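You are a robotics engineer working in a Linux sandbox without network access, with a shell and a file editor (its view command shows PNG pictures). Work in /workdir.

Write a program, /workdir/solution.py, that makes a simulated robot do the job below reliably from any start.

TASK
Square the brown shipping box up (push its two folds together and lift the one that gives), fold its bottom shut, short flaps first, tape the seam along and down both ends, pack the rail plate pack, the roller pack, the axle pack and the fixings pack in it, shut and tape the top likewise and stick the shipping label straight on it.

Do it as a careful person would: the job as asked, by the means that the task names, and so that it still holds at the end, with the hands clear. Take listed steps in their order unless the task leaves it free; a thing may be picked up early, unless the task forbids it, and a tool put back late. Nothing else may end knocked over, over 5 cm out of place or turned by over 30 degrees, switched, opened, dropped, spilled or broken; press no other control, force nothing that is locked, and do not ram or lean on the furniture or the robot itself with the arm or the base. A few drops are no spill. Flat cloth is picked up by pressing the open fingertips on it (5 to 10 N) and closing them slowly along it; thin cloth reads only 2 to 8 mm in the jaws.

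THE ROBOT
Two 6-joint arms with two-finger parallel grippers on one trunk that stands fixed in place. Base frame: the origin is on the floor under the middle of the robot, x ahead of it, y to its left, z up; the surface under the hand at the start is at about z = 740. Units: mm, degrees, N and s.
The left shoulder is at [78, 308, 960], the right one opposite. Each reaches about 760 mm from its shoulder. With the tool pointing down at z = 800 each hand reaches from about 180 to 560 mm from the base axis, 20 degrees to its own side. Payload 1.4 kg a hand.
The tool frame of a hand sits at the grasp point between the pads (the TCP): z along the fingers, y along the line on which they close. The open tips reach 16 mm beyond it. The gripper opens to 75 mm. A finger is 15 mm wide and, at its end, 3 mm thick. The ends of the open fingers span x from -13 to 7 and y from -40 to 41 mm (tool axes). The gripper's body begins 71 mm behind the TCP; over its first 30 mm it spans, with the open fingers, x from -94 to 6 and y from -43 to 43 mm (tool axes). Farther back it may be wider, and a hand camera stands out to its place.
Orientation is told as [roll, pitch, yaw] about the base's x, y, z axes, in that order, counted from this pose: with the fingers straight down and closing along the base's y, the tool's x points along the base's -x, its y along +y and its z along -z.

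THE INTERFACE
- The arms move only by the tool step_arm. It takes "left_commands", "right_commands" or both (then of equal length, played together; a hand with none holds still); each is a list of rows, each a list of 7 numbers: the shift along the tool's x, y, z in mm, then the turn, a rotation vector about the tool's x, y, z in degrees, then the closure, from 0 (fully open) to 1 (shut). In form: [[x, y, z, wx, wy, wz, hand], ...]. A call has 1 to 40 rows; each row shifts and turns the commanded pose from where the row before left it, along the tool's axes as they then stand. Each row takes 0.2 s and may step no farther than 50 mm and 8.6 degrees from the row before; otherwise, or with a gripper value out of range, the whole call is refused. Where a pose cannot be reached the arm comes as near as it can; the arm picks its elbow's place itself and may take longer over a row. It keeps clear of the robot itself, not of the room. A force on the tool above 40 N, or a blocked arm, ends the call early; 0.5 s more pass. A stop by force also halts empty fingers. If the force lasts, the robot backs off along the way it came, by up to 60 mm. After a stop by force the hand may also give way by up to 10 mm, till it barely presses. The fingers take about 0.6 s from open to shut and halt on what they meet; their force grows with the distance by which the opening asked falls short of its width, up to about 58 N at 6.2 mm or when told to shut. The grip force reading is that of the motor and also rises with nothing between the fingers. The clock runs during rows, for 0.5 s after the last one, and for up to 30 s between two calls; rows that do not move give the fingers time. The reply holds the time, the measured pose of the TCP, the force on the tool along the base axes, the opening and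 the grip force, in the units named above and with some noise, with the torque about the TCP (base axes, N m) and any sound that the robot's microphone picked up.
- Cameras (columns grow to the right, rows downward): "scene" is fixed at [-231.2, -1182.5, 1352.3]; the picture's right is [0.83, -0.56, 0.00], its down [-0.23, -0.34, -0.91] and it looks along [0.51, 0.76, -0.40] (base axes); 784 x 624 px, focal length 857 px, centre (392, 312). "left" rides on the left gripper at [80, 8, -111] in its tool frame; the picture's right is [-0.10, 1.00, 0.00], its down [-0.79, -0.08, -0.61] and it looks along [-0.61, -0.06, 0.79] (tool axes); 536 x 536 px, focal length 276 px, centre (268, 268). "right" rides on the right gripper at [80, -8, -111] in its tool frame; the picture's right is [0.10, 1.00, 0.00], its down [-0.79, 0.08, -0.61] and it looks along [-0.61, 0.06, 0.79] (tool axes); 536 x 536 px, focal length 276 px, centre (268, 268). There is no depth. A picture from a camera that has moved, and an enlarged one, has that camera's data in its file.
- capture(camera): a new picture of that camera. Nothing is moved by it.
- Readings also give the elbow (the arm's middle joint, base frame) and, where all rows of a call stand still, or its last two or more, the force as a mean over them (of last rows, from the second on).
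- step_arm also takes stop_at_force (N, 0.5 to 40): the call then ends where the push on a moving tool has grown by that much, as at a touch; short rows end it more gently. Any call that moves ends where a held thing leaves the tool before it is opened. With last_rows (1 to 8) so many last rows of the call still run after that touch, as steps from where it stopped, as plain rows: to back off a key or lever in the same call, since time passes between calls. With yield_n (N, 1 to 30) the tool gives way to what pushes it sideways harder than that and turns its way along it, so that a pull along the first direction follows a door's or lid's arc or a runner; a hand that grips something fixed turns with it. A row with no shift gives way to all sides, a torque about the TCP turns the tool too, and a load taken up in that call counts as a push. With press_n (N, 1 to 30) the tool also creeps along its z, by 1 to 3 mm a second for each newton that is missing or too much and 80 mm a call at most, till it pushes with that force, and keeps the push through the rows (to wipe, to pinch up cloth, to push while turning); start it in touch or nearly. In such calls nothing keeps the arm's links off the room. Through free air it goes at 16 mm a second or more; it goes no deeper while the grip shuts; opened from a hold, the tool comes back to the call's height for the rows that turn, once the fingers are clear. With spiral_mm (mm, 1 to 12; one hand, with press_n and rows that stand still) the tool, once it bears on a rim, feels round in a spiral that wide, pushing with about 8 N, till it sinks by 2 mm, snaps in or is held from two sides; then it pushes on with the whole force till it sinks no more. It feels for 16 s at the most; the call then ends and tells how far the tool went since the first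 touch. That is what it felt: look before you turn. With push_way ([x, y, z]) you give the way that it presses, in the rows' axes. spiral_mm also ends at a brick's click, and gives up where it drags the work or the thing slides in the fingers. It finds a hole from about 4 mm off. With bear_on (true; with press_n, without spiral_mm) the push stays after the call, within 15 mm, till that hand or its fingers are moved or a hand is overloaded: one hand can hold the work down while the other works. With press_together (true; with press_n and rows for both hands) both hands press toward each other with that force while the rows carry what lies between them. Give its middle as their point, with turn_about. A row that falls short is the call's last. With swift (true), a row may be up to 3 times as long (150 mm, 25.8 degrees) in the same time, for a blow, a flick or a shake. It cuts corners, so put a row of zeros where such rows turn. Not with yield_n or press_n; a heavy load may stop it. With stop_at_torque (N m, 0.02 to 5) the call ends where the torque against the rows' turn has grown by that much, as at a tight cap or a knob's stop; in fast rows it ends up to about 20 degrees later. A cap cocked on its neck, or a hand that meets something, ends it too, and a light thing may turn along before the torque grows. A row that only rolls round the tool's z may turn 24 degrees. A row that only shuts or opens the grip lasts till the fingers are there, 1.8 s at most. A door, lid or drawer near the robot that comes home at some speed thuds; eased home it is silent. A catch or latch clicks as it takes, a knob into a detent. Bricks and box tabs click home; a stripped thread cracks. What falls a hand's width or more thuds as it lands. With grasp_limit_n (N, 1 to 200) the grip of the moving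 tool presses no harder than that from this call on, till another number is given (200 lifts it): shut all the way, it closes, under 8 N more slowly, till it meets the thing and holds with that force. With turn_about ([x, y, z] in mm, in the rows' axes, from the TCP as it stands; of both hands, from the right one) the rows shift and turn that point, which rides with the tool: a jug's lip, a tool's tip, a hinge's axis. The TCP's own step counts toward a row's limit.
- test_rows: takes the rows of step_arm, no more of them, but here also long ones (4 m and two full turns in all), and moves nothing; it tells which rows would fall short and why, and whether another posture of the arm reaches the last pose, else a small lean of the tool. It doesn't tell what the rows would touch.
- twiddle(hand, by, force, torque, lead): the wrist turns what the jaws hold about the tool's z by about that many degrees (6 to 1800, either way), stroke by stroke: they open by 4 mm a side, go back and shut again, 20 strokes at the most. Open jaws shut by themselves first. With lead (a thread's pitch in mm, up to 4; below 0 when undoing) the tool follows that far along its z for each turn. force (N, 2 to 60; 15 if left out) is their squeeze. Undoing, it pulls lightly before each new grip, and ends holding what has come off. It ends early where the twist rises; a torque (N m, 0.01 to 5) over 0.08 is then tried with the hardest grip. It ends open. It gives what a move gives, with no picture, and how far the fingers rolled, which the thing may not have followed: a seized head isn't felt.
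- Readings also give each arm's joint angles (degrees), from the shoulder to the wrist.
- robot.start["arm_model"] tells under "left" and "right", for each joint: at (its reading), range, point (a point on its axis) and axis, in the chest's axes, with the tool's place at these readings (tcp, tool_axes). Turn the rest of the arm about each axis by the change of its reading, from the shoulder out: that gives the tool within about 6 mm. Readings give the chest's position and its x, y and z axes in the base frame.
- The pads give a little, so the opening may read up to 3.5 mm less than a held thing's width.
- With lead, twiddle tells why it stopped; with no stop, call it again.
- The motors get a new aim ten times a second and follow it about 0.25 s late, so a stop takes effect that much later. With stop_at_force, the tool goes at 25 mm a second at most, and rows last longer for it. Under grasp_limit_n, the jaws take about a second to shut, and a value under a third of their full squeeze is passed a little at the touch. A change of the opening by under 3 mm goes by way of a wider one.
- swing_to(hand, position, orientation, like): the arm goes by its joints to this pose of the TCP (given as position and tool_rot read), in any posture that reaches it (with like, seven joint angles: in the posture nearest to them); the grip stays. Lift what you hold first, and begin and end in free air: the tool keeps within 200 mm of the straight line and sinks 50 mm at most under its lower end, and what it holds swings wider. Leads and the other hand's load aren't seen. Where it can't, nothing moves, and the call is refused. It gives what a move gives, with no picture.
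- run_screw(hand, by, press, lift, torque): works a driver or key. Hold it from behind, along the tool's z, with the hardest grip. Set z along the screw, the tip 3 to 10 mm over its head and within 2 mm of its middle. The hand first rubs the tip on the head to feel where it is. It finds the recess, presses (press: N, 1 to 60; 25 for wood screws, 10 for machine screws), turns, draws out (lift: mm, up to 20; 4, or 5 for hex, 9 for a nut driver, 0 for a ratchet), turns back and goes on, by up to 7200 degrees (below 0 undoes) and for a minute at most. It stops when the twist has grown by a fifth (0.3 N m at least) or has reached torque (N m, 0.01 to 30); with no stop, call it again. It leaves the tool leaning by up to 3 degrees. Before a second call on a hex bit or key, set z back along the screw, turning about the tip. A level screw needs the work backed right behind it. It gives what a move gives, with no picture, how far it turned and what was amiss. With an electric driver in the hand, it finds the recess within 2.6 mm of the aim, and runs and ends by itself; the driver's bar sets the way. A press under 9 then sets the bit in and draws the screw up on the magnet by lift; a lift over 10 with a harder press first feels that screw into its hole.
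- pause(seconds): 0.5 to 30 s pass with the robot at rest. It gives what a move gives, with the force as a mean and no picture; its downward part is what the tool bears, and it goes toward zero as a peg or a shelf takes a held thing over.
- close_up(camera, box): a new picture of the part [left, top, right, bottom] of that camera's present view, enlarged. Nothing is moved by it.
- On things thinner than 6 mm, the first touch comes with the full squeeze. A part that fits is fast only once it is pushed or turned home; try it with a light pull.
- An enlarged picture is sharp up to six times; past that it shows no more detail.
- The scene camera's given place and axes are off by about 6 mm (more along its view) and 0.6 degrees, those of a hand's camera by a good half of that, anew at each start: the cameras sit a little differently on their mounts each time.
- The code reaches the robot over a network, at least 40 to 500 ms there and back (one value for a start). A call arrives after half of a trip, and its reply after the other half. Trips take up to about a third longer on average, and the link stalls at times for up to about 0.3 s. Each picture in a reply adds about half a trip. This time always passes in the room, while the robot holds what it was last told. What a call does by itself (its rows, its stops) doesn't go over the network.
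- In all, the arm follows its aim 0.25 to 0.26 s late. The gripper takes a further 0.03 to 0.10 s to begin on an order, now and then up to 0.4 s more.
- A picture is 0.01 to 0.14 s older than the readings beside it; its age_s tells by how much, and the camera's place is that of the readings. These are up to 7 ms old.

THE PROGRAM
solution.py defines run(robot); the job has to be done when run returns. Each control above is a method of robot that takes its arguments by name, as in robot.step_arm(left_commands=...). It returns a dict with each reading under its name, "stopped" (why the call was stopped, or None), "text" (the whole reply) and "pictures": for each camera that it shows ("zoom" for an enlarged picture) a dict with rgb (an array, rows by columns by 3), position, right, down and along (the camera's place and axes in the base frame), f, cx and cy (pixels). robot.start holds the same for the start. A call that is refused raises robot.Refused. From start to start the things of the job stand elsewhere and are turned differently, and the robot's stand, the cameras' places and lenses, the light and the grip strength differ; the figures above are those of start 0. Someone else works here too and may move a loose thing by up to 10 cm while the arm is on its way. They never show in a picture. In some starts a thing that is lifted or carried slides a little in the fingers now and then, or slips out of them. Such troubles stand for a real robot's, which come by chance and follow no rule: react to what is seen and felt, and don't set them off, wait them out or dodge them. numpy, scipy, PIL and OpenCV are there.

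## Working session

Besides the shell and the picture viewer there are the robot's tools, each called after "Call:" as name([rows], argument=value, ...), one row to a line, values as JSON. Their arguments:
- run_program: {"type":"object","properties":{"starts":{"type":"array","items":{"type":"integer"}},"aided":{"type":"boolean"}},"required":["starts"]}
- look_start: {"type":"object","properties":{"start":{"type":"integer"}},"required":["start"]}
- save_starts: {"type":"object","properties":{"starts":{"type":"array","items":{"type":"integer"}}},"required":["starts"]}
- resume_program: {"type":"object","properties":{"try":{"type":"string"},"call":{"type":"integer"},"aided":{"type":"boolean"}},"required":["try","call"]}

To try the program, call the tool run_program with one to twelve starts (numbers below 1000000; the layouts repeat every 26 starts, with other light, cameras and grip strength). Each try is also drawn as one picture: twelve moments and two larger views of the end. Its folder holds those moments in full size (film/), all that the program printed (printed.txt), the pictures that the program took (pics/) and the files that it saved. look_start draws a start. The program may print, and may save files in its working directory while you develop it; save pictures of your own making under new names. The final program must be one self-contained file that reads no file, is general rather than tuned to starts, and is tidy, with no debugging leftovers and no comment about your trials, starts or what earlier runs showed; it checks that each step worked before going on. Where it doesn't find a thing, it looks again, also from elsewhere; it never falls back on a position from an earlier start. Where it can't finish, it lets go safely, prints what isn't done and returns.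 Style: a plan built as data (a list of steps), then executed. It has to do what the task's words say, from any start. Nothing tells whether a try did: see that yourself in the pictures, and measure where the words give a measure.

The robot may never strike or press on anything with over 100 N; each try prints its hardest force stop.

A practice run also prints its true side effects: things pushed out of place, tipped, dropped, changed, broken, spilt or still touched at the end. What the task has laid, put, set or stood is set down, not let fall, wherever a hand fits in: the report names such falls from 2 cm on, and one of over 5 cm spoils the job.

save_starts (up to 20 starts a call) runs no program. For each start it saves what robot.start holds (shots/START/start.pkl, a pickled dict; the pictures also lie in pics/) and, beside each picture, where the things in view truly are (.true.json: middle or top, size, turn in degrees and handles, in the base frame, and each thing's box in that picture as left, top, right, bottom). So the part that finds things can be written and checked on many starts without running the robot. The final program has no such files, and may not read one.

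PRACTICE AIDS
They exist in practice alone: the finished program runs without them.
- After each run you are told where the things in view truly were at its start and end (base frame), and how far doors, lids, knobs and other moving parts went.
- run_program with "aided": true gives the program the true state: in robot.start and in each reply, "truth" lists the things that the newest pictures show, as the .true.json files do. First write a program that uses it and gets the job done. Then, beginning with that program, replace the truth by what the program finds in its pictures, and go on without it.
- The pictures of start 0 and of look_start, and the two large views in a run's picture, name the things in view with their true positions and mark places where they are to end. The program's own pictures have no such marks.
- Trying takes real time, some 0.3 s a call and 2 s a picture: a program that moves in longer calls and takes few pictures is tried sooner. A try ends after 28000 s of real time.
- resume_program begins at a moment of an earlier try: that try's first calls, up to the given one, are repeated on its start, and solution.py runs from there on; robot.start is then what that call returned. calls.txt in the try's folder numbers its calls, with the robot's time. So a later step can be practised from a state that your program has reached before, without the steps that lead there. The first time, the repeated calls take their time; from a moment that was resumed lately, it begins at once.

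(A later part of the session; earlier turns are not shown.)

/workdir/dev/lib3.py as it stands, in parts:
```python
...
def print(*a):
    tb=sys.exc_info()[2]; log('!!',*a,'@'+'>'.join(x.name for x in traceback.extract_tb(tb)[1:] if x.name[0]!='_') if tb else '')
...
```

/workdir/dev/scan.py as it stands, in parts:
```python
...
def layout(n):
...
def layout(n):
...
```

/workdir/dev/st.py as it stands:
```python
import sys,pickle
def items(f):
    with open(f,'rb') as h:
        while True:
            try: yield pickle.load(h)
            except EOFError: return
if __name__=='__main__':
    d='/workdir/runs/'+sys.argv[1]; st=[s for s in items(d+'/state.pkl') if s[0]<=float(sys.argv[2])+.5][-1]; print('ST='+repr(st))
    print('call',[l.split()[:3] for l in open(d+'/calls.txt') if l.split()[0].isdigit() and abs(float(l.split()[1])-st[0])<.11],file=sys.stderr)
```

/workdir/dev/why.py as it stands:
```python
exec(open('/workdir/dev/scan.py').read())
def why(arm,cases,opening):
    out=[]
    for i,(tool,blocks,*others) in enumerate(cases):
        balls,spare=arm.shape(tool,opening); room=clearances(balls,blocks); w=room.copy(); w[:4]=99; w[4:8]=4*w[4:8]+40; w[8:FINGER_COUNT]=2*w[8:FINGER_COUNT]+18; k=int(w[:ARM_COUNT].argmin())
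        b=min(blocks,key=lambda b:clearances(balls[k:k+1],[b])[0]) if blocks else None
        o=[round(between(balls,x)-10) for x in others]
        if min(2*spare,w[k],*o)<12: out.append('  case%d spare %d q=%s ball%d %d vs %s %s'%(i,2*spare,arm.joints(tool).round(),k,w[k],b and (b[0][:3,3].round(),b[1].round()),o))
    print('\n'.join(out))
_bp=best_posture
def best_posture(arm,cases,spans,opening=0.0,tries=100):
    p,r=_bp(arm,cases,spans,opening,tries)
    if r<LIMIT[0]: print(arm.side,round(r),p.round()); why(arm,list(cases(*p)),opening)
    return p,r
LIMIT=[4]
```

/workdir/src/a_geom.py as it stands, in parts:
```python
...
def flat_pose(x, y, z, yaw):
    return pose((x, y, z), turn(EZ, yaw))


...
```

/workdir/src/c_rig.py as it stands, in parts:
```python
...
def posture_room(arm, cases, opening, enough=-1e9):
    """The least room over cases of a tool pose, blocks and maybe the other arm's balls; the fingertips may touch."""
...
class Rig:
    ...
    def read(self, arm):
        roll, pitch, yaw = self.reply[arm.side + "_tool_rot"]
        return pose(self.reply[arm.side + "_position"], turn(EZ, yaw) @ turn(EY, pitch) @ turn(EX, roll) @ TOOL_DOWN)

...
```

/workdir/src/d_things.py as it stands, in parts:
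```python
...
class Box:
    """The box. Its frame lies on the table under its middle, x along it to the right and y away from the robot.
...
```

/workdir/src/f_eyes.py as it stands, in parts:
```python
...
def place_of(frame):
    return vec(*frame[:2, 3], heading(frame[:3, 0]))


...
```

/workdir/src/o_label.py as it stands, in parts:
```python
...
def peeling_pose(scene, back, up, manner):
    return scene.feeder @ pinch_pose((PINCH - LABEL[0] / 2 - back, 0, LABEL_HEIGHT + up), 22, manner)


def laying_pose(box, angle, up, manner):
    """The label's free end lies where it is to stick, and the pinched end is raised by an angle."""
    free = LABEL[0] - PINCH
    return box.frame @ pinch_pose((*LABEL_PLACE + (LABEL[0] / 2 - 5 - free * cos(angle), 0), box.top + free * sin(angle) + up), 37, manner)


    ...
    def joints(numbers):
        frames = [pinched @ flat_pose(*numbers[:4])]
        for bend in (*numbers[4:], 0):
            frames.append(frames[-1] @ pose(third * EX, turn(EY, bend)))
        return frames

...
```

```bash
cd /workdir && cat src/n_tape.py src/o_label.py
```

```text
# ---------------------------------------------------------------- taping
# Upright, the gun can be worked only with the hand's camera toward its nose; so that the hand can take it that way round,
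# it is first turned on the table with the other grip.

ROLLER, TAPE_LEG = 12.0, 49.0


def handle_grip(side, at, tilt):
    return pose((at, 36, 0), tool_axes((sin(tilt), 0, -cos(tilt)), side * EY))


WORKING_GRIP = handle_grip(-1, -190, 10)


def gun_load(grip):
    return Load("gun", grip, 4.5, (-115, 45, 0), GUN_BALLS)


def grip_handle(job, grip):
    rig, scene, right = job.rig, job.scene, job.rig.right
    last = scene.gun
    rig.travel(right, last @ grip @ pose(-70 * EZ), scene.blocks(), 70)
    if strayed(last, see_gun(job, roam=False), 20, 8):
        raise Trouble("the tape gun is no longer where it was")
    rig.move({right: rig.settle(right, scene.gun @ grip @ pose(-45 * EZ)) @ scene.gun @ grip}, rest=1)
    if not 14 < rig.grip(right, 200) < 28:
        raise Trouble("the fingers have missed the tape gun's handle")


def sliding_grip(job, *guns):
    """The grip, with the camera toward the handle's end, that suits some places of the gun, and its room."""
    blocks = job.scene.blocks("gun")
    numbers, room = best_posture(job.rig.right, lambda *grip: [(gun @ handle_grip(1, *grip), blocks) for gun in guns], [(-265, -200, -190), (-20, 25, 44)], 70, tries=50)
    return handle_grip(1, *numbers), room


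def draw_gun_nearer(job):
    """Hooks the shut fingers behind the handle and pulls it in."""
    rig, scene, right = job.rig, job.scene, job.rig.right
    gun, blocks = scene.gun, scene.blocks("gun")
    way = np.sign(apply(inverse(gun), ARM_BASE["right"])[1] - 36)

    def hooking(pulled, up, *lean):
        return tip_at(apply(gun, (-255, 36 + way * pulled, up - 15)), pointing(*lean))

    lean = choose(right, lambda *lean: [(hooking(*stage, *lean), blocks) for stage in ((-45, 60), (-45, 0), (45, 0))], [(-10, 25, 45), (-45, -25, 10), (-150, 0, 150)])
    rig.travel(right, hooking(-45, 60, *lean), scene.blocks(), 0)
    if strayed(gun, see_gun(job, roam=False), 12, 4):
        raise Trouble("the tape gun is no longer where it was")
    rig.move({right: [hooking(*stage, *lean) for stage in ((-45, 0), (45, 0), (20, 0), (10, 70))]}, speed=50, rest=1)
    see_gun(job)


def slide_gun(job, goal):
    """Slides and turns the gun on the table."""
    rig, scene, right = job.rig, job.scene, job.rig.right
    if sliding_grip(job, scene.gun)[1] < 0:
        draw_gun_nearer(job)
    grip, room = sliding_grip(job, scene.gun, goal)
    if room < -8:
        raise Trouble("the tape gun is out of reach")
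    grip_handle(job, grip)
    scene.gun = goal
    rig.move({right: goal @ grip}, rest=2)
    rig.settle(right, goal @ grip)
    rig.jaws(right, 70)
    rig.move({right: goal @ grip @ pose(-80 * EZ)}, rest=1)
    see_gun(job)


def room_to_take(job, gun):
    tool, blocks = gun @ WORKING_GRIP, job.scene.blocks("gun")
    return posture_room(job.rig.right, [(stage, blocks) for stage in (tool, tool @ pose(-70 * EZ), shifted(tool, 90 * EZ))], 70)


def take_gun(job):
    rig, scene, right = job.rig, job.scene, job.rig.right
    if room_to_take(job, scene.gun) < 4:
        places = sorted(itertools.product(range(365, 486, 20), range(-595, -454, 20), (30, 40, 50, 60)), key=lambda place: norm(vec(*place) - (425, -535, 40)))
        slide_gun(job, first_with_room([flat_pose(x, y, TABLE + GUN_HEIGHT, yaw) @ pose(-WORKING_GRIP[:3, 3]) for x, y, yaw in places if x > scene.front_edge + 30],
                                       lambda gun: clearances(moved_balls(gun, GUN_BALLS), scene.blocks("gun", "table")).min() - 20,
                                       lambda gun: room_to_take(job, gun) - 6))
    grip_handle(job, WORKING_GRIP)
    right.load = gun_load(WORKING_GRIP)
    rig.move({right: shifted(scene.gun @ WORKING_GRIP, 90 * EZ)}, rest=1)


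def check_gun_in_hand(job):
    right = job.rig.right
    grip = find_in_hand(job.eyes.shoot(right), "gun", GUN_RED, right.load.grip)
    if grip is None:
        raise Trouble("the tape gun has slipped")
    right.load = gun_load(grip)
    if strayed(grip, WORKING_GRIP, 25, 8):
        raise Trouble("the tape gun has turned in the fingers")


def lay_gun_down(job):
    rig, scene, right = job.rig, job.scene, job.rig.right
    tool = scene.gun @ pose(right.load.grip[:3, 3], WORKING_GRIP[:3, :3])
    rig.travel(right, shifted(tool, (70 + 3 * gap(right.load.grip, WORKING_GRIP)[1]) * EZ), scene.blocks("gun"))
    rig.move({right: tool}, speed=60, rest=1)
    right.load = Load()
    rig.move({right: tool}, rest=2)
    rig.jaws(right, 70)
    rig.move({right: tool @ pose(-80 * EZ)}, rest=1)
    see_gun(job)


def roller_pose(along, height, tilt):
    """The upright gun's pose in the box's frame."""
    nose, blade = -EZ * cos(tilt) - EX * sin(tilt), EX * cos(tilt) - EZ * sin(tilt)
    return pose((along, 0, height), np.column_stack([nose, blade, np.cross(nose, blade)]))


class Stroke:
    """Leads the gun's roller along the seam's plane and keeps it straight."""

    def __init__(self, job):
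        self.rig, self.scene, self.trim = job.rig, job.scene, np.zeros(4)

    def tool(self, along, height, tilt):
        axes = from_rotvec(self.trim[1:]) @ roller_pose(along, height, tilt)[:3, :3]
        return self.scene.box.frame @ pose((along, self.trim[0], height), axes) @ self.rig.right.load.grip

    def roll(self, *stages, also=()):
        """Each stage is a place along the box, a height, a tilt, and the force along the box and upward; tells where the roller is."""
        right, frame, path = self.rig.right, self.scene.box.frame, []
        gun = inverse(right.load.grip)
        for along, height, tilt, push, lift in stages:
            path.append(right.pressing(self.tool(along, height, tilt), frame[:3, :3] @ (push, 0, lift), gun[:3, 3]))
        self.rig.move({right: path, **dict(also)}, speed=50, spin=20, rest=1)
        asked, got = (inverse(frame) @ tool @ gun for tool in (self.tool(*stages[-1][:3]), self.rig.at(right)))
        askew = to_rotvec(from_rotvec(-self.trim[1:]) @ asked[:3, :3] @ got[:3, :3].T)
        self.trim = np.clip(self.trim * (0.6, 0.85, 0.85, 0.85) + 0.6 * vec(-got[1, 3], *askew), -10, 10)
        return got[:3, 3]


def hold_seam(job):
    """The open left fingers press both long flaps down."""
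    rig, box, left = job.rig, job.scene.box, job.rig.left

    def over(height, along, lean):
        return box.frame @ tip_at((along, 0, box.top + height), pointing(lean, 0, -90))

    manner = choose(left, lambda *manner: [(over(75, *manner), job.scene.blocks("gun", "box"))], [(-75, -60, -55), (24, 28, 45)], 70, tries=30)
    rig.travel(left, over(75, *manner), job.scene.blocks("gun"), 70)
    trim = rig.settle(left, over(75, *manner))
    rig.move({left: trim @ over(42, *manner)})
    left.opening = 44
    rig.move({left: left.pressing(trim @ over(0, *manner), -15 * EZ)}, rest=2)
    box.upper.update(far=90.0, near=90.0)


def gun_tilt(along):
    return ramp(-along, (-130, -15, 125), (10, 5, -54))


def way_off(box):
    """The stages in which the roller leaves the left end wall, so that the tape parts on the blade."""
    wall, low = END_WALL + ROLLER, box.top - TAPE_LEG
    return [(-wall, low, -54), (-wall - 50, low, -40), (-wall - 50, box.top + ROLLER + 25, -40)]


def pinning_pose(box, height, along, across, *lean):
    return box.frame @ touching(vec(along, across, box.top + height), EZ, pointing(*lean))


def plan_pinning(job, box, tries):
    """Where and how the left hand can hold the box down beside the seam while the gun passes, and its room."""
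    stages = [(along, box.top + ROLLER, gun_tilt(along)) for along in (25, -20, -70, -120)] + way_off(box)
    guns = [box.frame @ roller_pose(*stage) for stage in stages]
    swept = np.vstack([balls for gun in guns for balls in (job.rig.right.shape(gun @ WORKING_GRIP, 20)[0], moved_balls(gun, GUN_BALLS))])
    blocks = job.scene.blocks("box", "gun") + box.blocks(far=90, near=90)
    return best_posture(job.rig.left, lambda *pin: [(pinning_pose(box, height, *pin), blocks, swept) for height in (0, 25)],
                        [(-90, -40, 40), (50, 68, 76), (0, 30, 50), (-48, -30, 0), (-120, -30, 120)], tries=tries)


def roll_tape_on(job):
    """Rolls the tape up the right end wall, along the seam and down the left end wall, and cuts it there."""
    rig, scene, box = job.rig, job.scene, job.scene.box
    left, right = rig.arms
    stroke, blocks = Stroke(job), scene.blocks("box", "gun") + box.blocks(far=90, near=90)
    wall, top, low = END_WALL + ROLLER, box.top + ROLLER, box.top - TAPE_LEG
    pin, room = plan_pinning(job, box, 200)
    if room < -12:
        raise Trouble("the left hand has no room to hold the box")

    def pinning(height):
        return pinning_pose(box, height, *pin)

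    hold_seam(job)
    rig.travel(right, stroke.tool(wall + 45, low + 10, 10), blocks)
    check_gun_in_hand(job)
    box = expect_box(job)
    stroke.roll((wall + 15, low, 10, 0, 0))
    stroke.roll((wall + 10, low, 10, 0, 0))
    stroke.roll((wall, low, 10, -5, 0))
    felt = stroke.roll((wall, top - 40, 10, -5, 0))[0]
    for height in (-17, *range(-5, 40, 6)):
        if stroke.roll((wall, top + height, 10, -5, 0))[0] < felt - 6:
            break
    else:
        raise Trouble("the roller does not climb the box's edge")
    if stroke.roll((108, top, 10, 0, 0), (108, top, 10, 0, -7))[2] < top - 8:
        raise Trouble("the roller has missed the top of the box")
    for along in (85, 55, 25):
        stroke.roll((along, top, gun_tilt(along), 0, -7))
    rig.move({left: [rig.at(left), shifted(rig.at(left), 30 * EZ)]})
    rig.travel(left, pinning(25), blocks, 0)
    rig.move({left: [pinning(0), left.pressing(pinning(0), -12 * EZ)]}, speed=70)
    for along in (-10, -45, -80, -110, -128):
        stroke.roll((along, top, gun_tilt(along), 0, -7))
    for along in (-140, -148, -156, -164):
        if stroke.roll((along, top - 8, -54, 0, -3))[2] < top - 9:
            break
    else:
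        raise Trouble("the roller does not get over the box's far end")
    bracing = {left: left.pressing(pinning(0), -16 * EZ - 3.5 * box.frame[:3, 0])}
    too_high = 0.0
    for down, push in ((22, 0), (22, 0), (24, 4.5), (36, 4.5), (TAPE_LEG + 2, 4.5)):
        too_high += stroke.roll((-wall, box.top - down - too_high, -54, push, -push / 4), also=bracing if push else ())[2] - box.top + down
        if too_high > 30:
            raise Trouble("the roller does not go down the box's far end")
    rig.move({right: [stroke.tool(*stage) for stage in way_off(box)], left: left.pressing(pinning(0), -12 * EZ)})
    rig.move({left: [pinning(0), pinning(25)]})


def taped(pictures, box):
    """Whether pictures show a strip that differs from the card on both its sides, along both halves of the seam and down both ends."""
    stretches = [(box.frame, [(u * end, 0, box.top + 2) for u in range(10, 115, 8)]) for end in (1, -1)]
    stretches += [(box.flap(side, 0), [(CARD + 1, 0, -down) for down in range(4, 30, 3)]) for side in SIDES]

    def shows(picture, frame, line):
        points = apply(frame, [np.add(line, v * EY) for v in (-45, -11, 11, 45)])
        seen = picture.sees(points.reshape(-1, 3), box.blocks(far=90, near=90)).reshape(4, -1).all(axis=0)
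        shades = np.log(sample(picture.rgb, picture.project(points)[0]) + 5)
        differs = np.linalg.norm(shades[1:3] - shades[::3].mean(axis=0), axis=2).min(axis=0) > 0.08
        return np.mean(seen & differs) > 0.65

    return all(any(shows(picture, *stretch) for picture in pictures) for stretch in stretches)


def seam_is_taped(job):
    box = job.scene.box
    pictures = [peer(job, arm, apply(box.frame, (90 * arm.outward, 0, box.top)), arm.outward * box.frame[:3, 0] + 0.8 * EZ) for arm in job.rig.arms]
    box = see_box(job, pictures + [job.eyes.shoot()])
    return any(taped(pictures + more, box) for more in views(job, []))


def tape_seam(job):
    upper = job.scene.box.upper
    if min(upper["far"], upper["near"]) < 35:
        fold_long_flaps(job)
    elif min(upper["far"], upper["near"]) > 80 and seam_is_taped(job):
        return
    take_gun(job)
    roll_tape_on(job)
    lay_gun_down(job)
    if not seam_is_taped(job):
        raise Trouble("the tape does not run along the whole seam and down both ends")


def set_box_askew(job):
    """Puts the box where, and turned so that, one hand can work along its seam while the other holds it."""
    scene, box = job.scene, job.scene.box
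    ends = [roller_pose(END_WALL + 60, box.top - TAPE_LEG, 10), roller_pose(-END_WALL - 60, box.top - TAPE_LEG, -40)]
    gun, blocks = np.vstack([moved_balls(end, GUN_BALLS) for end in ends]), scene.blocks("box", "table", "gun")
    carry_box(job, first_with_room(box_places(scene, (380, -150, -57), range(-45, 31, 15), (0, -5, -10, 4)),
                                   lambda place: clearances(moved_balls(place, gun), blocks).min() - 10,
                                   lambda place: posture_room(job.rig.right, [(place @ end @ WORKING_GRIP, blocks) for end in ends], 20) + 5,
                                   lambda place: carry_stages(scene, box, place, False)[1] - 6,
                                   lambda place: plan_pinning(job, box.moved(place), 50)[1] + 12,
                                   lambda place: plan_carry(job, box, place, False)[2]))


# ---------------------------------------------------------------- the label

LABEL_PLACE, PINCH = vec(0, -44), 16.0  # its middle on the box's top, and how far the fingertips reach onto it
LABEL_SHAPE = CUBE[::2] * (*LABEL / 2, 0)


def pinch_pose(point, dip, manner):
    """The fingers, one above the other, point along x and dip by an angle; the manner tells which is on top and how they are swung aside."""
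    side, swing = manner
    return tip_at(point, turn(EY, dip) @ turn(EZ, swing) @ tool_axes(EX, side * EZ))


def peeling_pose(scene, back, up, manner):
    return scene.feeder @ pinch_pose((PINCH - LABEL[0] / 2 - back, 0, LABEL_HEIGHT + up), 22, manner)


def laying_pose(box, angle, up, manner):
    """The label's free end lies where it is to stick, and the pinched end is raised by an angle."""
    free = LABEL[0] - PINCH
    return box.frame @ pinch_pose((*LABEL_PLACE + (LABEL[0] / 2 - 5 - free * cos(angle), 0), box.top + free * sin(angle) + up), 37, manner)


def plan_pinch(job, box):
    """The room that the left hand has to bring the label onto the box, and the best manner of pinching it."""
    blocks = job.scene.blocks("box", "label") + box.blocks()

    def room(manner):
        stages = [peeling_pose(job.scene, *stage, manner) for stage in ((45, 8), (0, 0), (-20, 90))]
        stages += [laying_pose(box, *stage, manner) for stage in ((7, 0), (45, 50))]
        return min(20 + manner[0], posture_room(job.rig.left, [(tool, blocks) for tool in stages], 30)) - abs(manner[1]) / 5

    return max((room(manner), manner) for manner in itertools.product((1, -1), range(-30, 31, 10)))


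def peel_label(job, manner):
    rig, scene, left = job.rig, job.scene, job.rig.left
    last = scene.feeder
    rig.travel(left, peeling_pose(scene, 45, 8, manner), scene.blocks(), 30)
    scene.feeder = seek(job, "label", job.eyes.look(apply(last, LABEL_SHAPE + LABEL_HEIGHT * EZ)), lambda pictures: find_feeder(pictures, scene.table), roam=False)
    if strayed(last, scene.feeder, 15, 6):
        raise Trouble("the label is no longer where it was")
    trim = rig.settle(left, peeling_pose(scene, 35, 2, manner))
    rig.move({left: trim @ peeling_pose(scene, 0, 0, manner)}, speed=50, rest=1)
    rig.grip(left, 200)
    rig.move({left: [trim @ peeling_pose(scene, *stage, manner) for stage in ((-3, 15), (-10, 35), (-20, 65), (-20, 100))]}, speed=30, rest=1)
    left.load = Load("label", pinch_pose(PINCH * EX, 0, manner), balls=[(x, y, -x / 4, 14) for x in (30, 55, 80, 105) for y in (-26, 0, 26)])


def label_in_fingers(job):
    """The frame of the label's free end, with x along it."""
    left, third = job.rig.left, LABEL[0] / 3
    pinched = job.rig.at(left) @ inverse(left.load.grip)

    def joints(numbers):
        frames = [pinched @ flat_pose(*numbers[:4])]
        for bend in (*numbers[4:], 0):
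            frames.append(frames[-1] @ pose(third * EX, turn(EY, bend)))
        return frames

    def shape(numbers):
        return [apply(frame, (LABEL_SHAPE + LABEL[0] / 2 * EX) * (1 / 3, 1, 1)) for frame in joints(numbers)[:3]]

    guess = (0, 0, 0, 0, 12, 4)
    numbers, borne, _ = fit(job.eyes.look(np.vstack(shape(guess)), cameras=(None, job.rig.right)), "white", shape, guess, (4, 4, 2, 3, 8, 4), (12, 7, 4, 3))
    if borne < 0.4:
        raise Trouble("the label is not in the fingers")
    return joints(numbers)[-1]


def stick_label(job):
    """The left hand peels the label off and lays it down from its free end; the right one pins that end, then dabs it all on."""
    rig, scene = job.rig, job.scene
    left, right = rig.arms
    if plan_pinch(job, scene.box)[0] < 4:
        carry_box(job, first_with_room(box_places(scene, (380, -200, -62), range(-80, 1, 20), (0, -10, -20)),
                                       lambda place: plan_pinch(job, scene.box.moved(place))[0],
                                       lambda place: plan_carry(job, scene.box, place, False)[2]))
    manner = plan_pinch(job, scene.box)[1]

    def dabbing(along, up, *lean):
        return scene.box.frame @ touching(vec(*LABEL_PLACE + (along, 0), scene.box.top + up), EZ, pointing(*lean))

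    def dab(along):
        rig.move({right: [dabbing(along, 20, *lean), dabbing(along, 0, *lean), right.pressing(dabbing(along, 0, *lean), -7 * EZ)]}, speed=60, rest=2)

    laying = left.shape(laying_pose(scene.box, 7, 0, manner))[0]
    lean = choose(right, lambda *lean: [(dabbing(42, 0, *lean), scene.blocks(), laying), (dabbing(-40, 0, *lean), scene.blocks())],
                  [(-40, -20, -5), (-10, 10, 30), (-90, -60, 0)])
    rig.travel(right, lookout(right), scene.blocks(), 0)
    peel_label(job, manner)
    rig.travel(left, laying_pose(scene.box, 45, 50, manner), scene.blocks("label"))
    rig.travel(right, dabbing(95, 80, *lean), scene.blocks("label"))
    box = see_box(job)
    end = inverse(box.frame) @ laying_pose(box, 45, 50, manner) @ inverse(rig.aim[left]) @ label_in_fingers(job)
    trim = box.frame @ flat_pose(end[0, 3], LABEL_PLACE[1], 0, 0) @ inverse(box.frame @ flat_pose(*end[:2, 3], 0, heading(end[:3, 1]) - 90))
    rig.move({left: [trim @ laying_pose(box, *stage, manner) for stage in ((45, 30), (45, 0), (35, 0), (25, 0), (15, 0), (7, 0))]}, speed=35, rest=1)
    dab(42)
    left.load = Load()
    rig.jaws(left, 10)
    rig.move({left: [shifted(rig.aim[left], box.frame[:3, :3] @ way) for way in ((-24, 0, 0), (-59, 0, 18))]}, speed=30)
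    rig.travel(left, lookout(left, 1), scene.blocks("label"))
    for last, along in ((42, 0), (0, -40)):
        rig.move({right: [dabbing(last, 0, *lean), dabbing(last, 20, *lean)]})
        dab(along)
    rig.move({right: [dabbing(-40, 0, *lean), dabbing(-40, 60, *lean)]}, rest=1)


def check_label(job):
    box = see_box(job)
    wanted = box.frame @ pose((*LABEL_PLACE, box.top))
    found = seek(job, "label", job.eyes.look(apply(wanted, LABEL_SHAPE)), lambda pictures: fit_on_table(pictures, "white", [LABEL_SHAPE], [wanted], (), (30, 14, 6, 3)))
    if strayed(wanted, found, 30, 8):
        raise Trouble("the label is not straight")
```

```bash
cd /workdir && sleep 100; cat tmp/d1.txt tmp/d2.txt; cat dev/exp.sh; cat dev/lib3.py; ls runs | tail -12
```

```text
  12 square the box up {'hit-l@square_box': -2, 'load-l@square_box': -2} 
  12 put the roller pack in {'choose-l@plan_lowering': 2} 
12 sim 854 cpu 97 (458, -368, -84) (450, -286, -84) (350, -40, -84) (395, -135, -57) (350, -40, -84) (380, -150, -57)
(made-up scene)
18 sim 829 cpu 56 (345, -250, -90) (345, -198, -90) (350, -20, -92) (380, -150, -57) (350, -20, -92) (380, -150, -57)
  15 stick the label on {} TROUBLE there is no place with room for this @['dry_step', 'stick_label', 'first_with_room']
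15 sim 738 cpu 53 (514, -167, -95) (522, -86, -95) (453, -20, -92) (453, -150, -57) (423, 0, -92) (453, -150, -57)
(made-up scene)
  23 move the packs out of th {}  97+22s
  23 square the box up {}  56+1s
  23 stand the box bottom up {}  38+9s
  23 fold the bottom's short  {}  30+1s
  23 turn the box for shuttin {}  17+2s
  23 fold the bottom's long f {}  57+4s
  23 tape the bottom {}  119+2s
  23 turn the box over {}  54+11s
  23 put the rail plate pack  {}  32+0s
  23 put the roller pack in {}  29+0s
  23 put the axle pack in {}  33+0s
  23 put the fixings pack in {}  27+0s
  23 fold the top's short fla {}  39+3s
  23 turn the box for shuttin {}  17+2s
  23 fold the top's long flap {}  57+6s
  23 tape the top {}  92+2s
  23 stick the label on {}  63+3s
  23 put the tape gun back {}  15+0s
  23 take the hands clear {}  4+0s
23 sim 884 cpu 77 (381, -339, -83) (373, -272, -83) (350, -20, -92) (380, -150, -57) (350, -20, -92) (380, -150, -57) (380, -200, -62)
#!/bin/bash
# usage: dev/exp.sh [TRY TIME] < extra code   (when resuming: defines ST and prints the call number)
cd /workdir; cat > dev/cur_exp.py; ( cat src/[a-z]_*.py dev/lib3.py; [ -n "$1" ] && python3 dev/st.py $1 $2; cat dev/cur_exp.py ) > solution.py; python3 -c "import solution" && echo built


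# ---- dev harness
import pickle, time, builtins, sys, traceback
np.set_printoptions(precision=1, suppress=True, linewidth=170)
JOB=[None]; TRUE={}; GAUGE=[np.eye(4)]; T0=time.time(); NPIC=[0]
def now(): return JOB[0].rig.reply['time'] if JOB[0] else 0
def log(*a,f='log.txt'):
    for name in {f,'moves.txt'}:
        with open(name,'a') as h: builtins.print('%.0f'%now(),*a,file=h)
def print(*a):
    tb=sys.exc_info()[2]; log('!!',*a,'@'+'>'.join(x.name for x in traceback.extract_tb(tb)[1:] if x.name[0]!='_') if tb else '')
I=lambda v: ','.join('%d' % round(x) for x in v)
def things(t):
    if isinstance(t, dict): t = t.get('things', t)
    return {x['name'].replace('brown shipping box ', ''): x for x in t or []}
def note_truth(r):
    for k,v in things(r.get('truth')).items(): TRUE[k]=dict(v,at=now())
def fresh(k): return k in TRUE and TRUE[k]['at']>=now()-.01
def true_state():
    t=TRUE; g=lambda k: '%d'%t[k]['now'] if fresh(k) and 'now' in t[k] else '?'
    w=g('left wall') if g('left wall')!='?' else g('right wall')
    fl=lambda e: '/'.join(g('%s %s flap'%(k,e)) for k in ('left','right','back','front'))
    return 'W%s b%s t%s'%(w,fl('bottom'),fl('top')) if t else ''
def true_middle():
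    t=TRUE
    for a,b in (('left wall','right wall'),('brown shipping box','back wall')):
        if fresh(a) and fresh(b):
            yaw=heading(np.subtract(t['right wall']['centre'],t['left wall']['centre'])) if a=='left wall' else t['brown shipping box']['yaw']
            return flat_pose(*np.add(t[a]['centre'],t[b]['centre'])/2,wrap(yaw+80,180)-80)
def true_roll():
    for s in SIDES:
        if fresh(s+' wall') and fresh(s+' top flap') and TRUE[s+' top flap']['now']<20:
            d=np.subtract(TRUE[s+' top flap']['centre'],TRUE[s+' wall']['centre']); return ['r%d'%(round(heading((-np.sign(d[0])*-norm(d[:2]),-d[2]))/2)*2%360)]
    return []
def true_frame(k): return flat_pose(*TRUE[k]['centre'],TRUE[k]['yaw']) if fresh(k) else None
def err(mine,true,per=360):
    if true is None or mine is None: return ''
    d=place_of(GAUGE[0]@mine)-place_of(true); return 'err %s'%I([d[0],d[1],wrap(d[2],per)])
def plain(o):
    if isinstance(o,np.ndarray): return ('np',o.tolist())
    if isinstance(o,(Box,Scene,Load)): return (type(o).__name__,plain(o.__dict__))
    if isinstance(o,Picture): return ('Picture',plain(dict(index=o.index,cast=o.cast,camera=o.camera,balls=o.balls.round(1),side=camera_name(o.arm),errors=o.arm.errors if o.arm else 0)))
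    if isinstance(o,dict): return {k:plain(v) for k,v in o.items()}
    if isinstance(o,(list,tuple)): return [plain(v) for v in o]
    return o.item() if isinstance(o,np.generic) else o
def unplain(o):
    if isinstance(o,tuple):
        if o[0]=='np': return np.array(o[1]) if o[1]!=[] else np.zeros((0,4))
        if o[0]=='Picture': return load_picture(unplain(o[1]))
        x=object.__new__(globals()[o[0]]); x.__dict__.update(unplain(o[1])); return x
    if isinstance(o,dict): return {k:unplain(v) for k,v in o.items()}
    return [unplain(v) for v in o] if isinstance(o,list) else o
def record(f,*item):
    with open(f,'ab') as h: pickle.dump((now(),*plain(item)),h)
def save_state(job):
    g=job.rig; record('state.pkl',[[g.command[A],g.aim[A],g.squeeze[A],A.opening,A.load,A.errors] for A in g.arms],job.scene,job.eyes.casts,job.eyes.errors,GAUGE[0])
def restore(robot,st):
    if not all(k in (robot.start.get('pictures') or {}) for k in ('scene','left','right')): robot.start['pictures']={k:robot.capture(camera=k)['pictures'][k] for k in ('scene','left','right')}; NPIC[0]=3
    job=Job(robot); g=job.rig; arms,job.scene,job.eyes.casts,job.eyes.errors,GAUGE[0]=unplain(list(st[1:]))
    for k,v in Scene().__dict__.items(): job.scene.__dict__.setdefault(k,v)
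    for A,(c,a,s,o,l,e) in zip(g.arms,arms): g.command[A],g.aim[A],g.squeeze[A],A.opening,A.load=c,a,s,o,l; A.set_errors(e)
    return job
def hook(owner,name):
    def deco(f):
        old=getattr(owner,name) if owner else globals()[name]
        def _w(*a,**k): return f(old,*a,**k)
        setattr(owner,name,_w) if owner else globals().__setitem__(name,_w)
    return deco
@hook(Job,'__init__')
def _h(old,job,robot): old(job,robot); JOB[0]=job; note_truth(robot.start)
@hook(Job,'manages')
def _h(old,job,action,*a):
    log('==',action.__name__,*[x for x in a if not isinstance(x,list)],'(%d)'%(time.time()-T0))
    try: return old(job,action,*a)
    except Exception: log('CRASH',traceback.format_exc()[-900:]); raise
@hook(Picture,'balance')
def _h(old,p,cast): old(p,cast); p.cast=np.array(cast)
@hook(Eyes,'shoot')
def _h(old,eyes,*a):
    robot=eyes.rig.robot
    class Spy:
        def __getattr__(s,k):
            def call(**kw): r=getattr(robot,k)(**kw); note_truth(r); return r
            return call
    eyes.rig.robot=Spy()
    try: p=old(eyes,*a)
    finally: eyes.rig.robot=robot
    p.index=NPIC[0]; NPIC[0]+=1; return p
@hook(Rig,'move')
def _h(old,g,paths,*a,**k):
    f=sys._getframe(2); tag=f.f_code.co_name[:9]
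    try: old(g,paths,*a,**k)
    finally:
        note_truth(g.reply); job=JOB[0]; save_state(job); s=job.scene; F=s.box.frame if s.box is not None else np.eye(4)
        if tag in('square_bo','squeeze'): F=s.box.base
        snd=[l for l in g.reply['text'].splitlines() if 'heard' in l.lower()]; m=true_middle()
        full=true_state().split()+true_roll()+([I([*(inverse(GAUGE[0])@m)[:3,3],place_of(m)[2]])] if m is not None else []); st=' '.join(w for w in full if w not in getattr(log,'st',())); log.st=full
        log(tag,*['%s %s F%s'%(A.side[0].upper(),I(apply(inverse(F),g.tip(A) if A.load.name!='gun' else (g.at(A)@inverse(A.load.grip))[:3,3])),I(F[:3,:3].T@g.force(A))) for A in paths],'| '+st if st else '',*snd,f='moves.txt')
        if 'out of reach' in g.reply['text']: log('!! text',[l for l in g.reply['text'].splitlines() if 'out of reach' in l][0][:250])
        if any(w in ' '.join(snd) for w in ('thud','crack')): log('!! sound',tag,*snd)
LAST=[None]
@hook(None,'fit')
def _h(old,*a,**k): LAST[0]=r=old(*a,**k); return r
Q=lambda: 'q%.2f/%.1f'%(LAST[0][1],max(LAST[0][2][:3]))
@hook(None,'calibrate')
def _h(old,eyes,pictures,*a):
    record('vision.pkl','calibrate',pictures); F=old(eyes,pictures,*a); T=true_frame('brown shipping box')
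    if F is not None and T is not None: GAUGE[0]=pose(level(apply(T,85*EX)-apply(F,85*EX)))
    log('calibrated',Q(),I(GAUGE[0][:2,3]),*[I(a.errors[3:7]) for a in eyes.rig.arms]); return F
def finder(name,say):
    @hook(None,name)
    def _h(old,*a):
        record('vision.pkl',name,*a); r=old(*a); log(' ',name[5:] if 'find' in name else name,len(a[0]) if isinstance(a[0],list) else '',*(['NONE',Q(),[x for x in a if isinstance(x,str)]] if r is None else say(r,*a))); return r
finder('find_pack',lambda r,p,name,*a:(name[:4],I(place_of(r)),err(r,true_frame(name+' pack'),180),Q()))
finder('find_gun',lambda r,*a:(I(place_of(r)),err(r@pose((-139,52,0)),true_frame('red tape gun')),Q()))
finder('find_feeder',lambda r,*a:(I(place_of(r)),err(r@pose(rot=turn(EZ,-90)),true_frame('shipping label')),Q()))
finder('find_box',lambda r,*a:('T%d'%r.turns,I(place_of(r.frame)),'s%d'%r.skew,I(r.upper.values()),err(r.frame,true_middle()),Q(),true_state()))
finder('find_in_hand',lambda r,p,name,s,grip:(name[:4],I(r[:3,3]-grip[:3,3]),I(to_rotvec(grip[:3,:3].T@r[:3,:3]))))
finder('taped',lambda r,*a:(r,))
@hook(None,'fit_on_table')
def _h(old,pics,colour,solids,guesses,*a,**k):
    r=old(pics,colour,solids,guesses,*a,**k); who=sys._getframe(2).f_code.co_name
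    if who in('centre_in_box','<lambda>'):
        record('vision.pkl','fit_on_table',pics,colour,solids,guesses,*a); log('  lies',colour[:4],'NONE' if r is None else I(place_of(inverse(guesses[0])@r)),Q())
    return r
@hook(None,'find_board')
def _h(old,table,flat): r=old(table,flat); log('  board',I(place_of(r)),'edges',I(find_table_edges(table))); return r
@hook(None,'choose')
def _h(old,arm,*a,**k):
    p,r=best_posture(arm,*a,**k); log('  choose',arm.side,round(r),I(p),f='log.txt' if r<5 else 'moves.txt')
    if r<-8: raise Trouble("the %s arm has no room for this" % arm.side)
    return p
@hook(None,'plan_pinning')
def _h(old,job,box,tries):
    r=old(job,box,tries)
    if tries>100: log('  pin',round(r[1]),I(r[0]))
    return r
def steps(job,first,last=99):
    for text,*step in PLAN[first:last]:
        if not job.gets_through(*step): log('!! FAILED',text); return False
    log('DONE'); return True
def explain(g,arm,goal,blocks):
    out=[]; o=g.other(arm).shape(g.at(g.other(arm)))[0]
    for e in (g.aim[arm],goal):
        b,sp=arm.shape(e); c=clearances(b,blocks); k=int(c.argmin()); B=min(blocks,key=lambda x:clearances(b[k:k+1],[x])[0])
        out.append('[q%s spare%d ball%d:%d vs %s other%d]'%(I(arm.joints(e)-arm.errors[:6]),sp,k,c[k],I(B[1]),between(b,o)))
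    return ' '.join(out)
@hook(Rig,'travel')
def _h(old,g,arm,goal,blocks,*a):
    try: old(g,arm,goal,blocks,*a)
    except Trouble as t:
        if 'free way' in str(t): log('!! why',explain(g,arm,goal,blocks))
        raise
058_start33
058_start34
058_start35
059_start32
060_start30
060_start36
060_start37
060_start38
060_start40
060_start41
060_start52
060_start53
```

```bash
cd /workdir && cat > tmp/l15.py <<'E'
exec(open('/workdir/dev/why.py').read())
job=layout(15); sc=job.scene; print(place_of(sc.feeder),place_of(sc.board),sc.front_edge,sc.left_edge)
sc.packs={}
sh=dict(left=90,right=90,far=90,near=90)
sc.box=Box(flat_pose(453,-150,740,-57),3,sh,sh)
L=job.rig.left
blocks=sc.blocks('box','label')
for manner in itertools.product((1,-1),range(-30,31,15)):
    print(manner,[round(posture_room(L,[(peeling_pose(sc,*st,manner),blocks)],30)) for st in ((45,8),(0,0),(-20,90))],[round(posture_room(L,[(peeling_pose(sc,*st,manner),sc.blocks('label'))],30)) for st in ((45,8),(0,0),(-20,90))],[round(posture_room(L,[(laying_pose(sc.box,*st,manner),sc.blocks('label'))],30)) for st in ((7,0),(45,50))], L.joints(peeling_pose(sc,0,0,manner)).round())
E
python3 tmp/l15.py
```

```text
[142.  538.9 -81.4] [ 820. -224.  -12.] 368.0 500.0
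(1, -30) [-108, -106, -94] [-108, -106, -94] [19, 38] [ 77.  96.  14. 141.  10. -99.]
(1, -15) [-105, -81, -84] [-105, -81, -84] [22, 48] [ 83.  85.  36. 128.   1. -97.]
(1, 0) [-102, -64, -72] [-102, -64, -72] [20, 48] [ 89.  78.  50. 120.  -8. -95.]
(1, 15) [-90, -48, -59] [-90, -48, -59] [14, 48] [ 95.  73.  62. 112. -18. -92.]
(1, 30) [-60, -33, -46] [-60, -33, -46] [11, 48] [101.  69.  75. 104. -28. -90.]
(-1, -30) [-105, -102, -90] [-105, -102, -90] [-9, 48] [ 67.  98.  14. 139.   0.  78.]
(-1, -15) [-103, -100, -89] [-103, -100, -89] [5, 48] [ 73.  96.  14. 138.  -9.  80.]
(-1, 0) [-101, -85, -84] [-101, -85, -84] [20, 48] [ 79.  89.  28. 130. -18.  81.]
(-1, 15) [-99, -69, -75] [-99, -69, -75] [22, 48] [ 85.  82.  41. 123. -28.  83.]
(-1, 30) [-98, -55, -65] [-98, -55, -65] [19, 48] [ 90.  76.  54. 115. -37.  85.]
```

```bash
cd /workdir && sed -i 's/^sc.packs={}/sc.packs={}; sc.feeder=_layout(15).scene.feeder; print(place_of(sc.feeder))/' tmp/l15.py && python3 tmp/l15.py; echo | dev/exp.sh; cp -r src src_v6
```

```text
[142.  538.9 -81.4] [ 820. -224.  -12.] 368.0 500.0
[743. 169.   1.]
(1, -30) [48, 48, 48] [48, 48, 48] [19, 38] [-10.  60.  94. -42. -20.  86.]
(1, -15) [48, 48, 48] [48, 48, 48] [22, 48] [-15.  60.  92. -40.   0.  84.]
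(1, 0) [48, 48, 48] [48, 48, 48] [20, 48] [-21.  63.  85. -33.  20.  81.]
(1, 15) [48, 48, 39] [48, 48, 39] [14, 48] [-25.  70.  70. -21.  38.  78.]
(1, 30) [48, 10, -6] [48, 10, -6] [11, 48] [-27.  84.  40.   2.  55.  72.]
(-1, -30) [48, 41, 48] [48, 41, 48] [-9, 48] [ -1.  67.  81. -36. -28. -91.]
(-1, -15) [48, 48, 48] [48, 48, 48] [5, 48] [ -5.  62.  91. -40.  -9. -92.]
(-1, 0) [46, 47, 47] [46, 47, 47] [20, 48] [-11.  59.  94. -39.  11. -95.]
(-1, 15) [38, 40, 41] [38, 40, 41] [22, 48] [-17.  60.  91. -34.  31. -98.]
(-1, 30) [25, 29, 30] [25, 29, 30] [19, 48] [ -22.   64.   81.  -22.   50. -104.]
built
```

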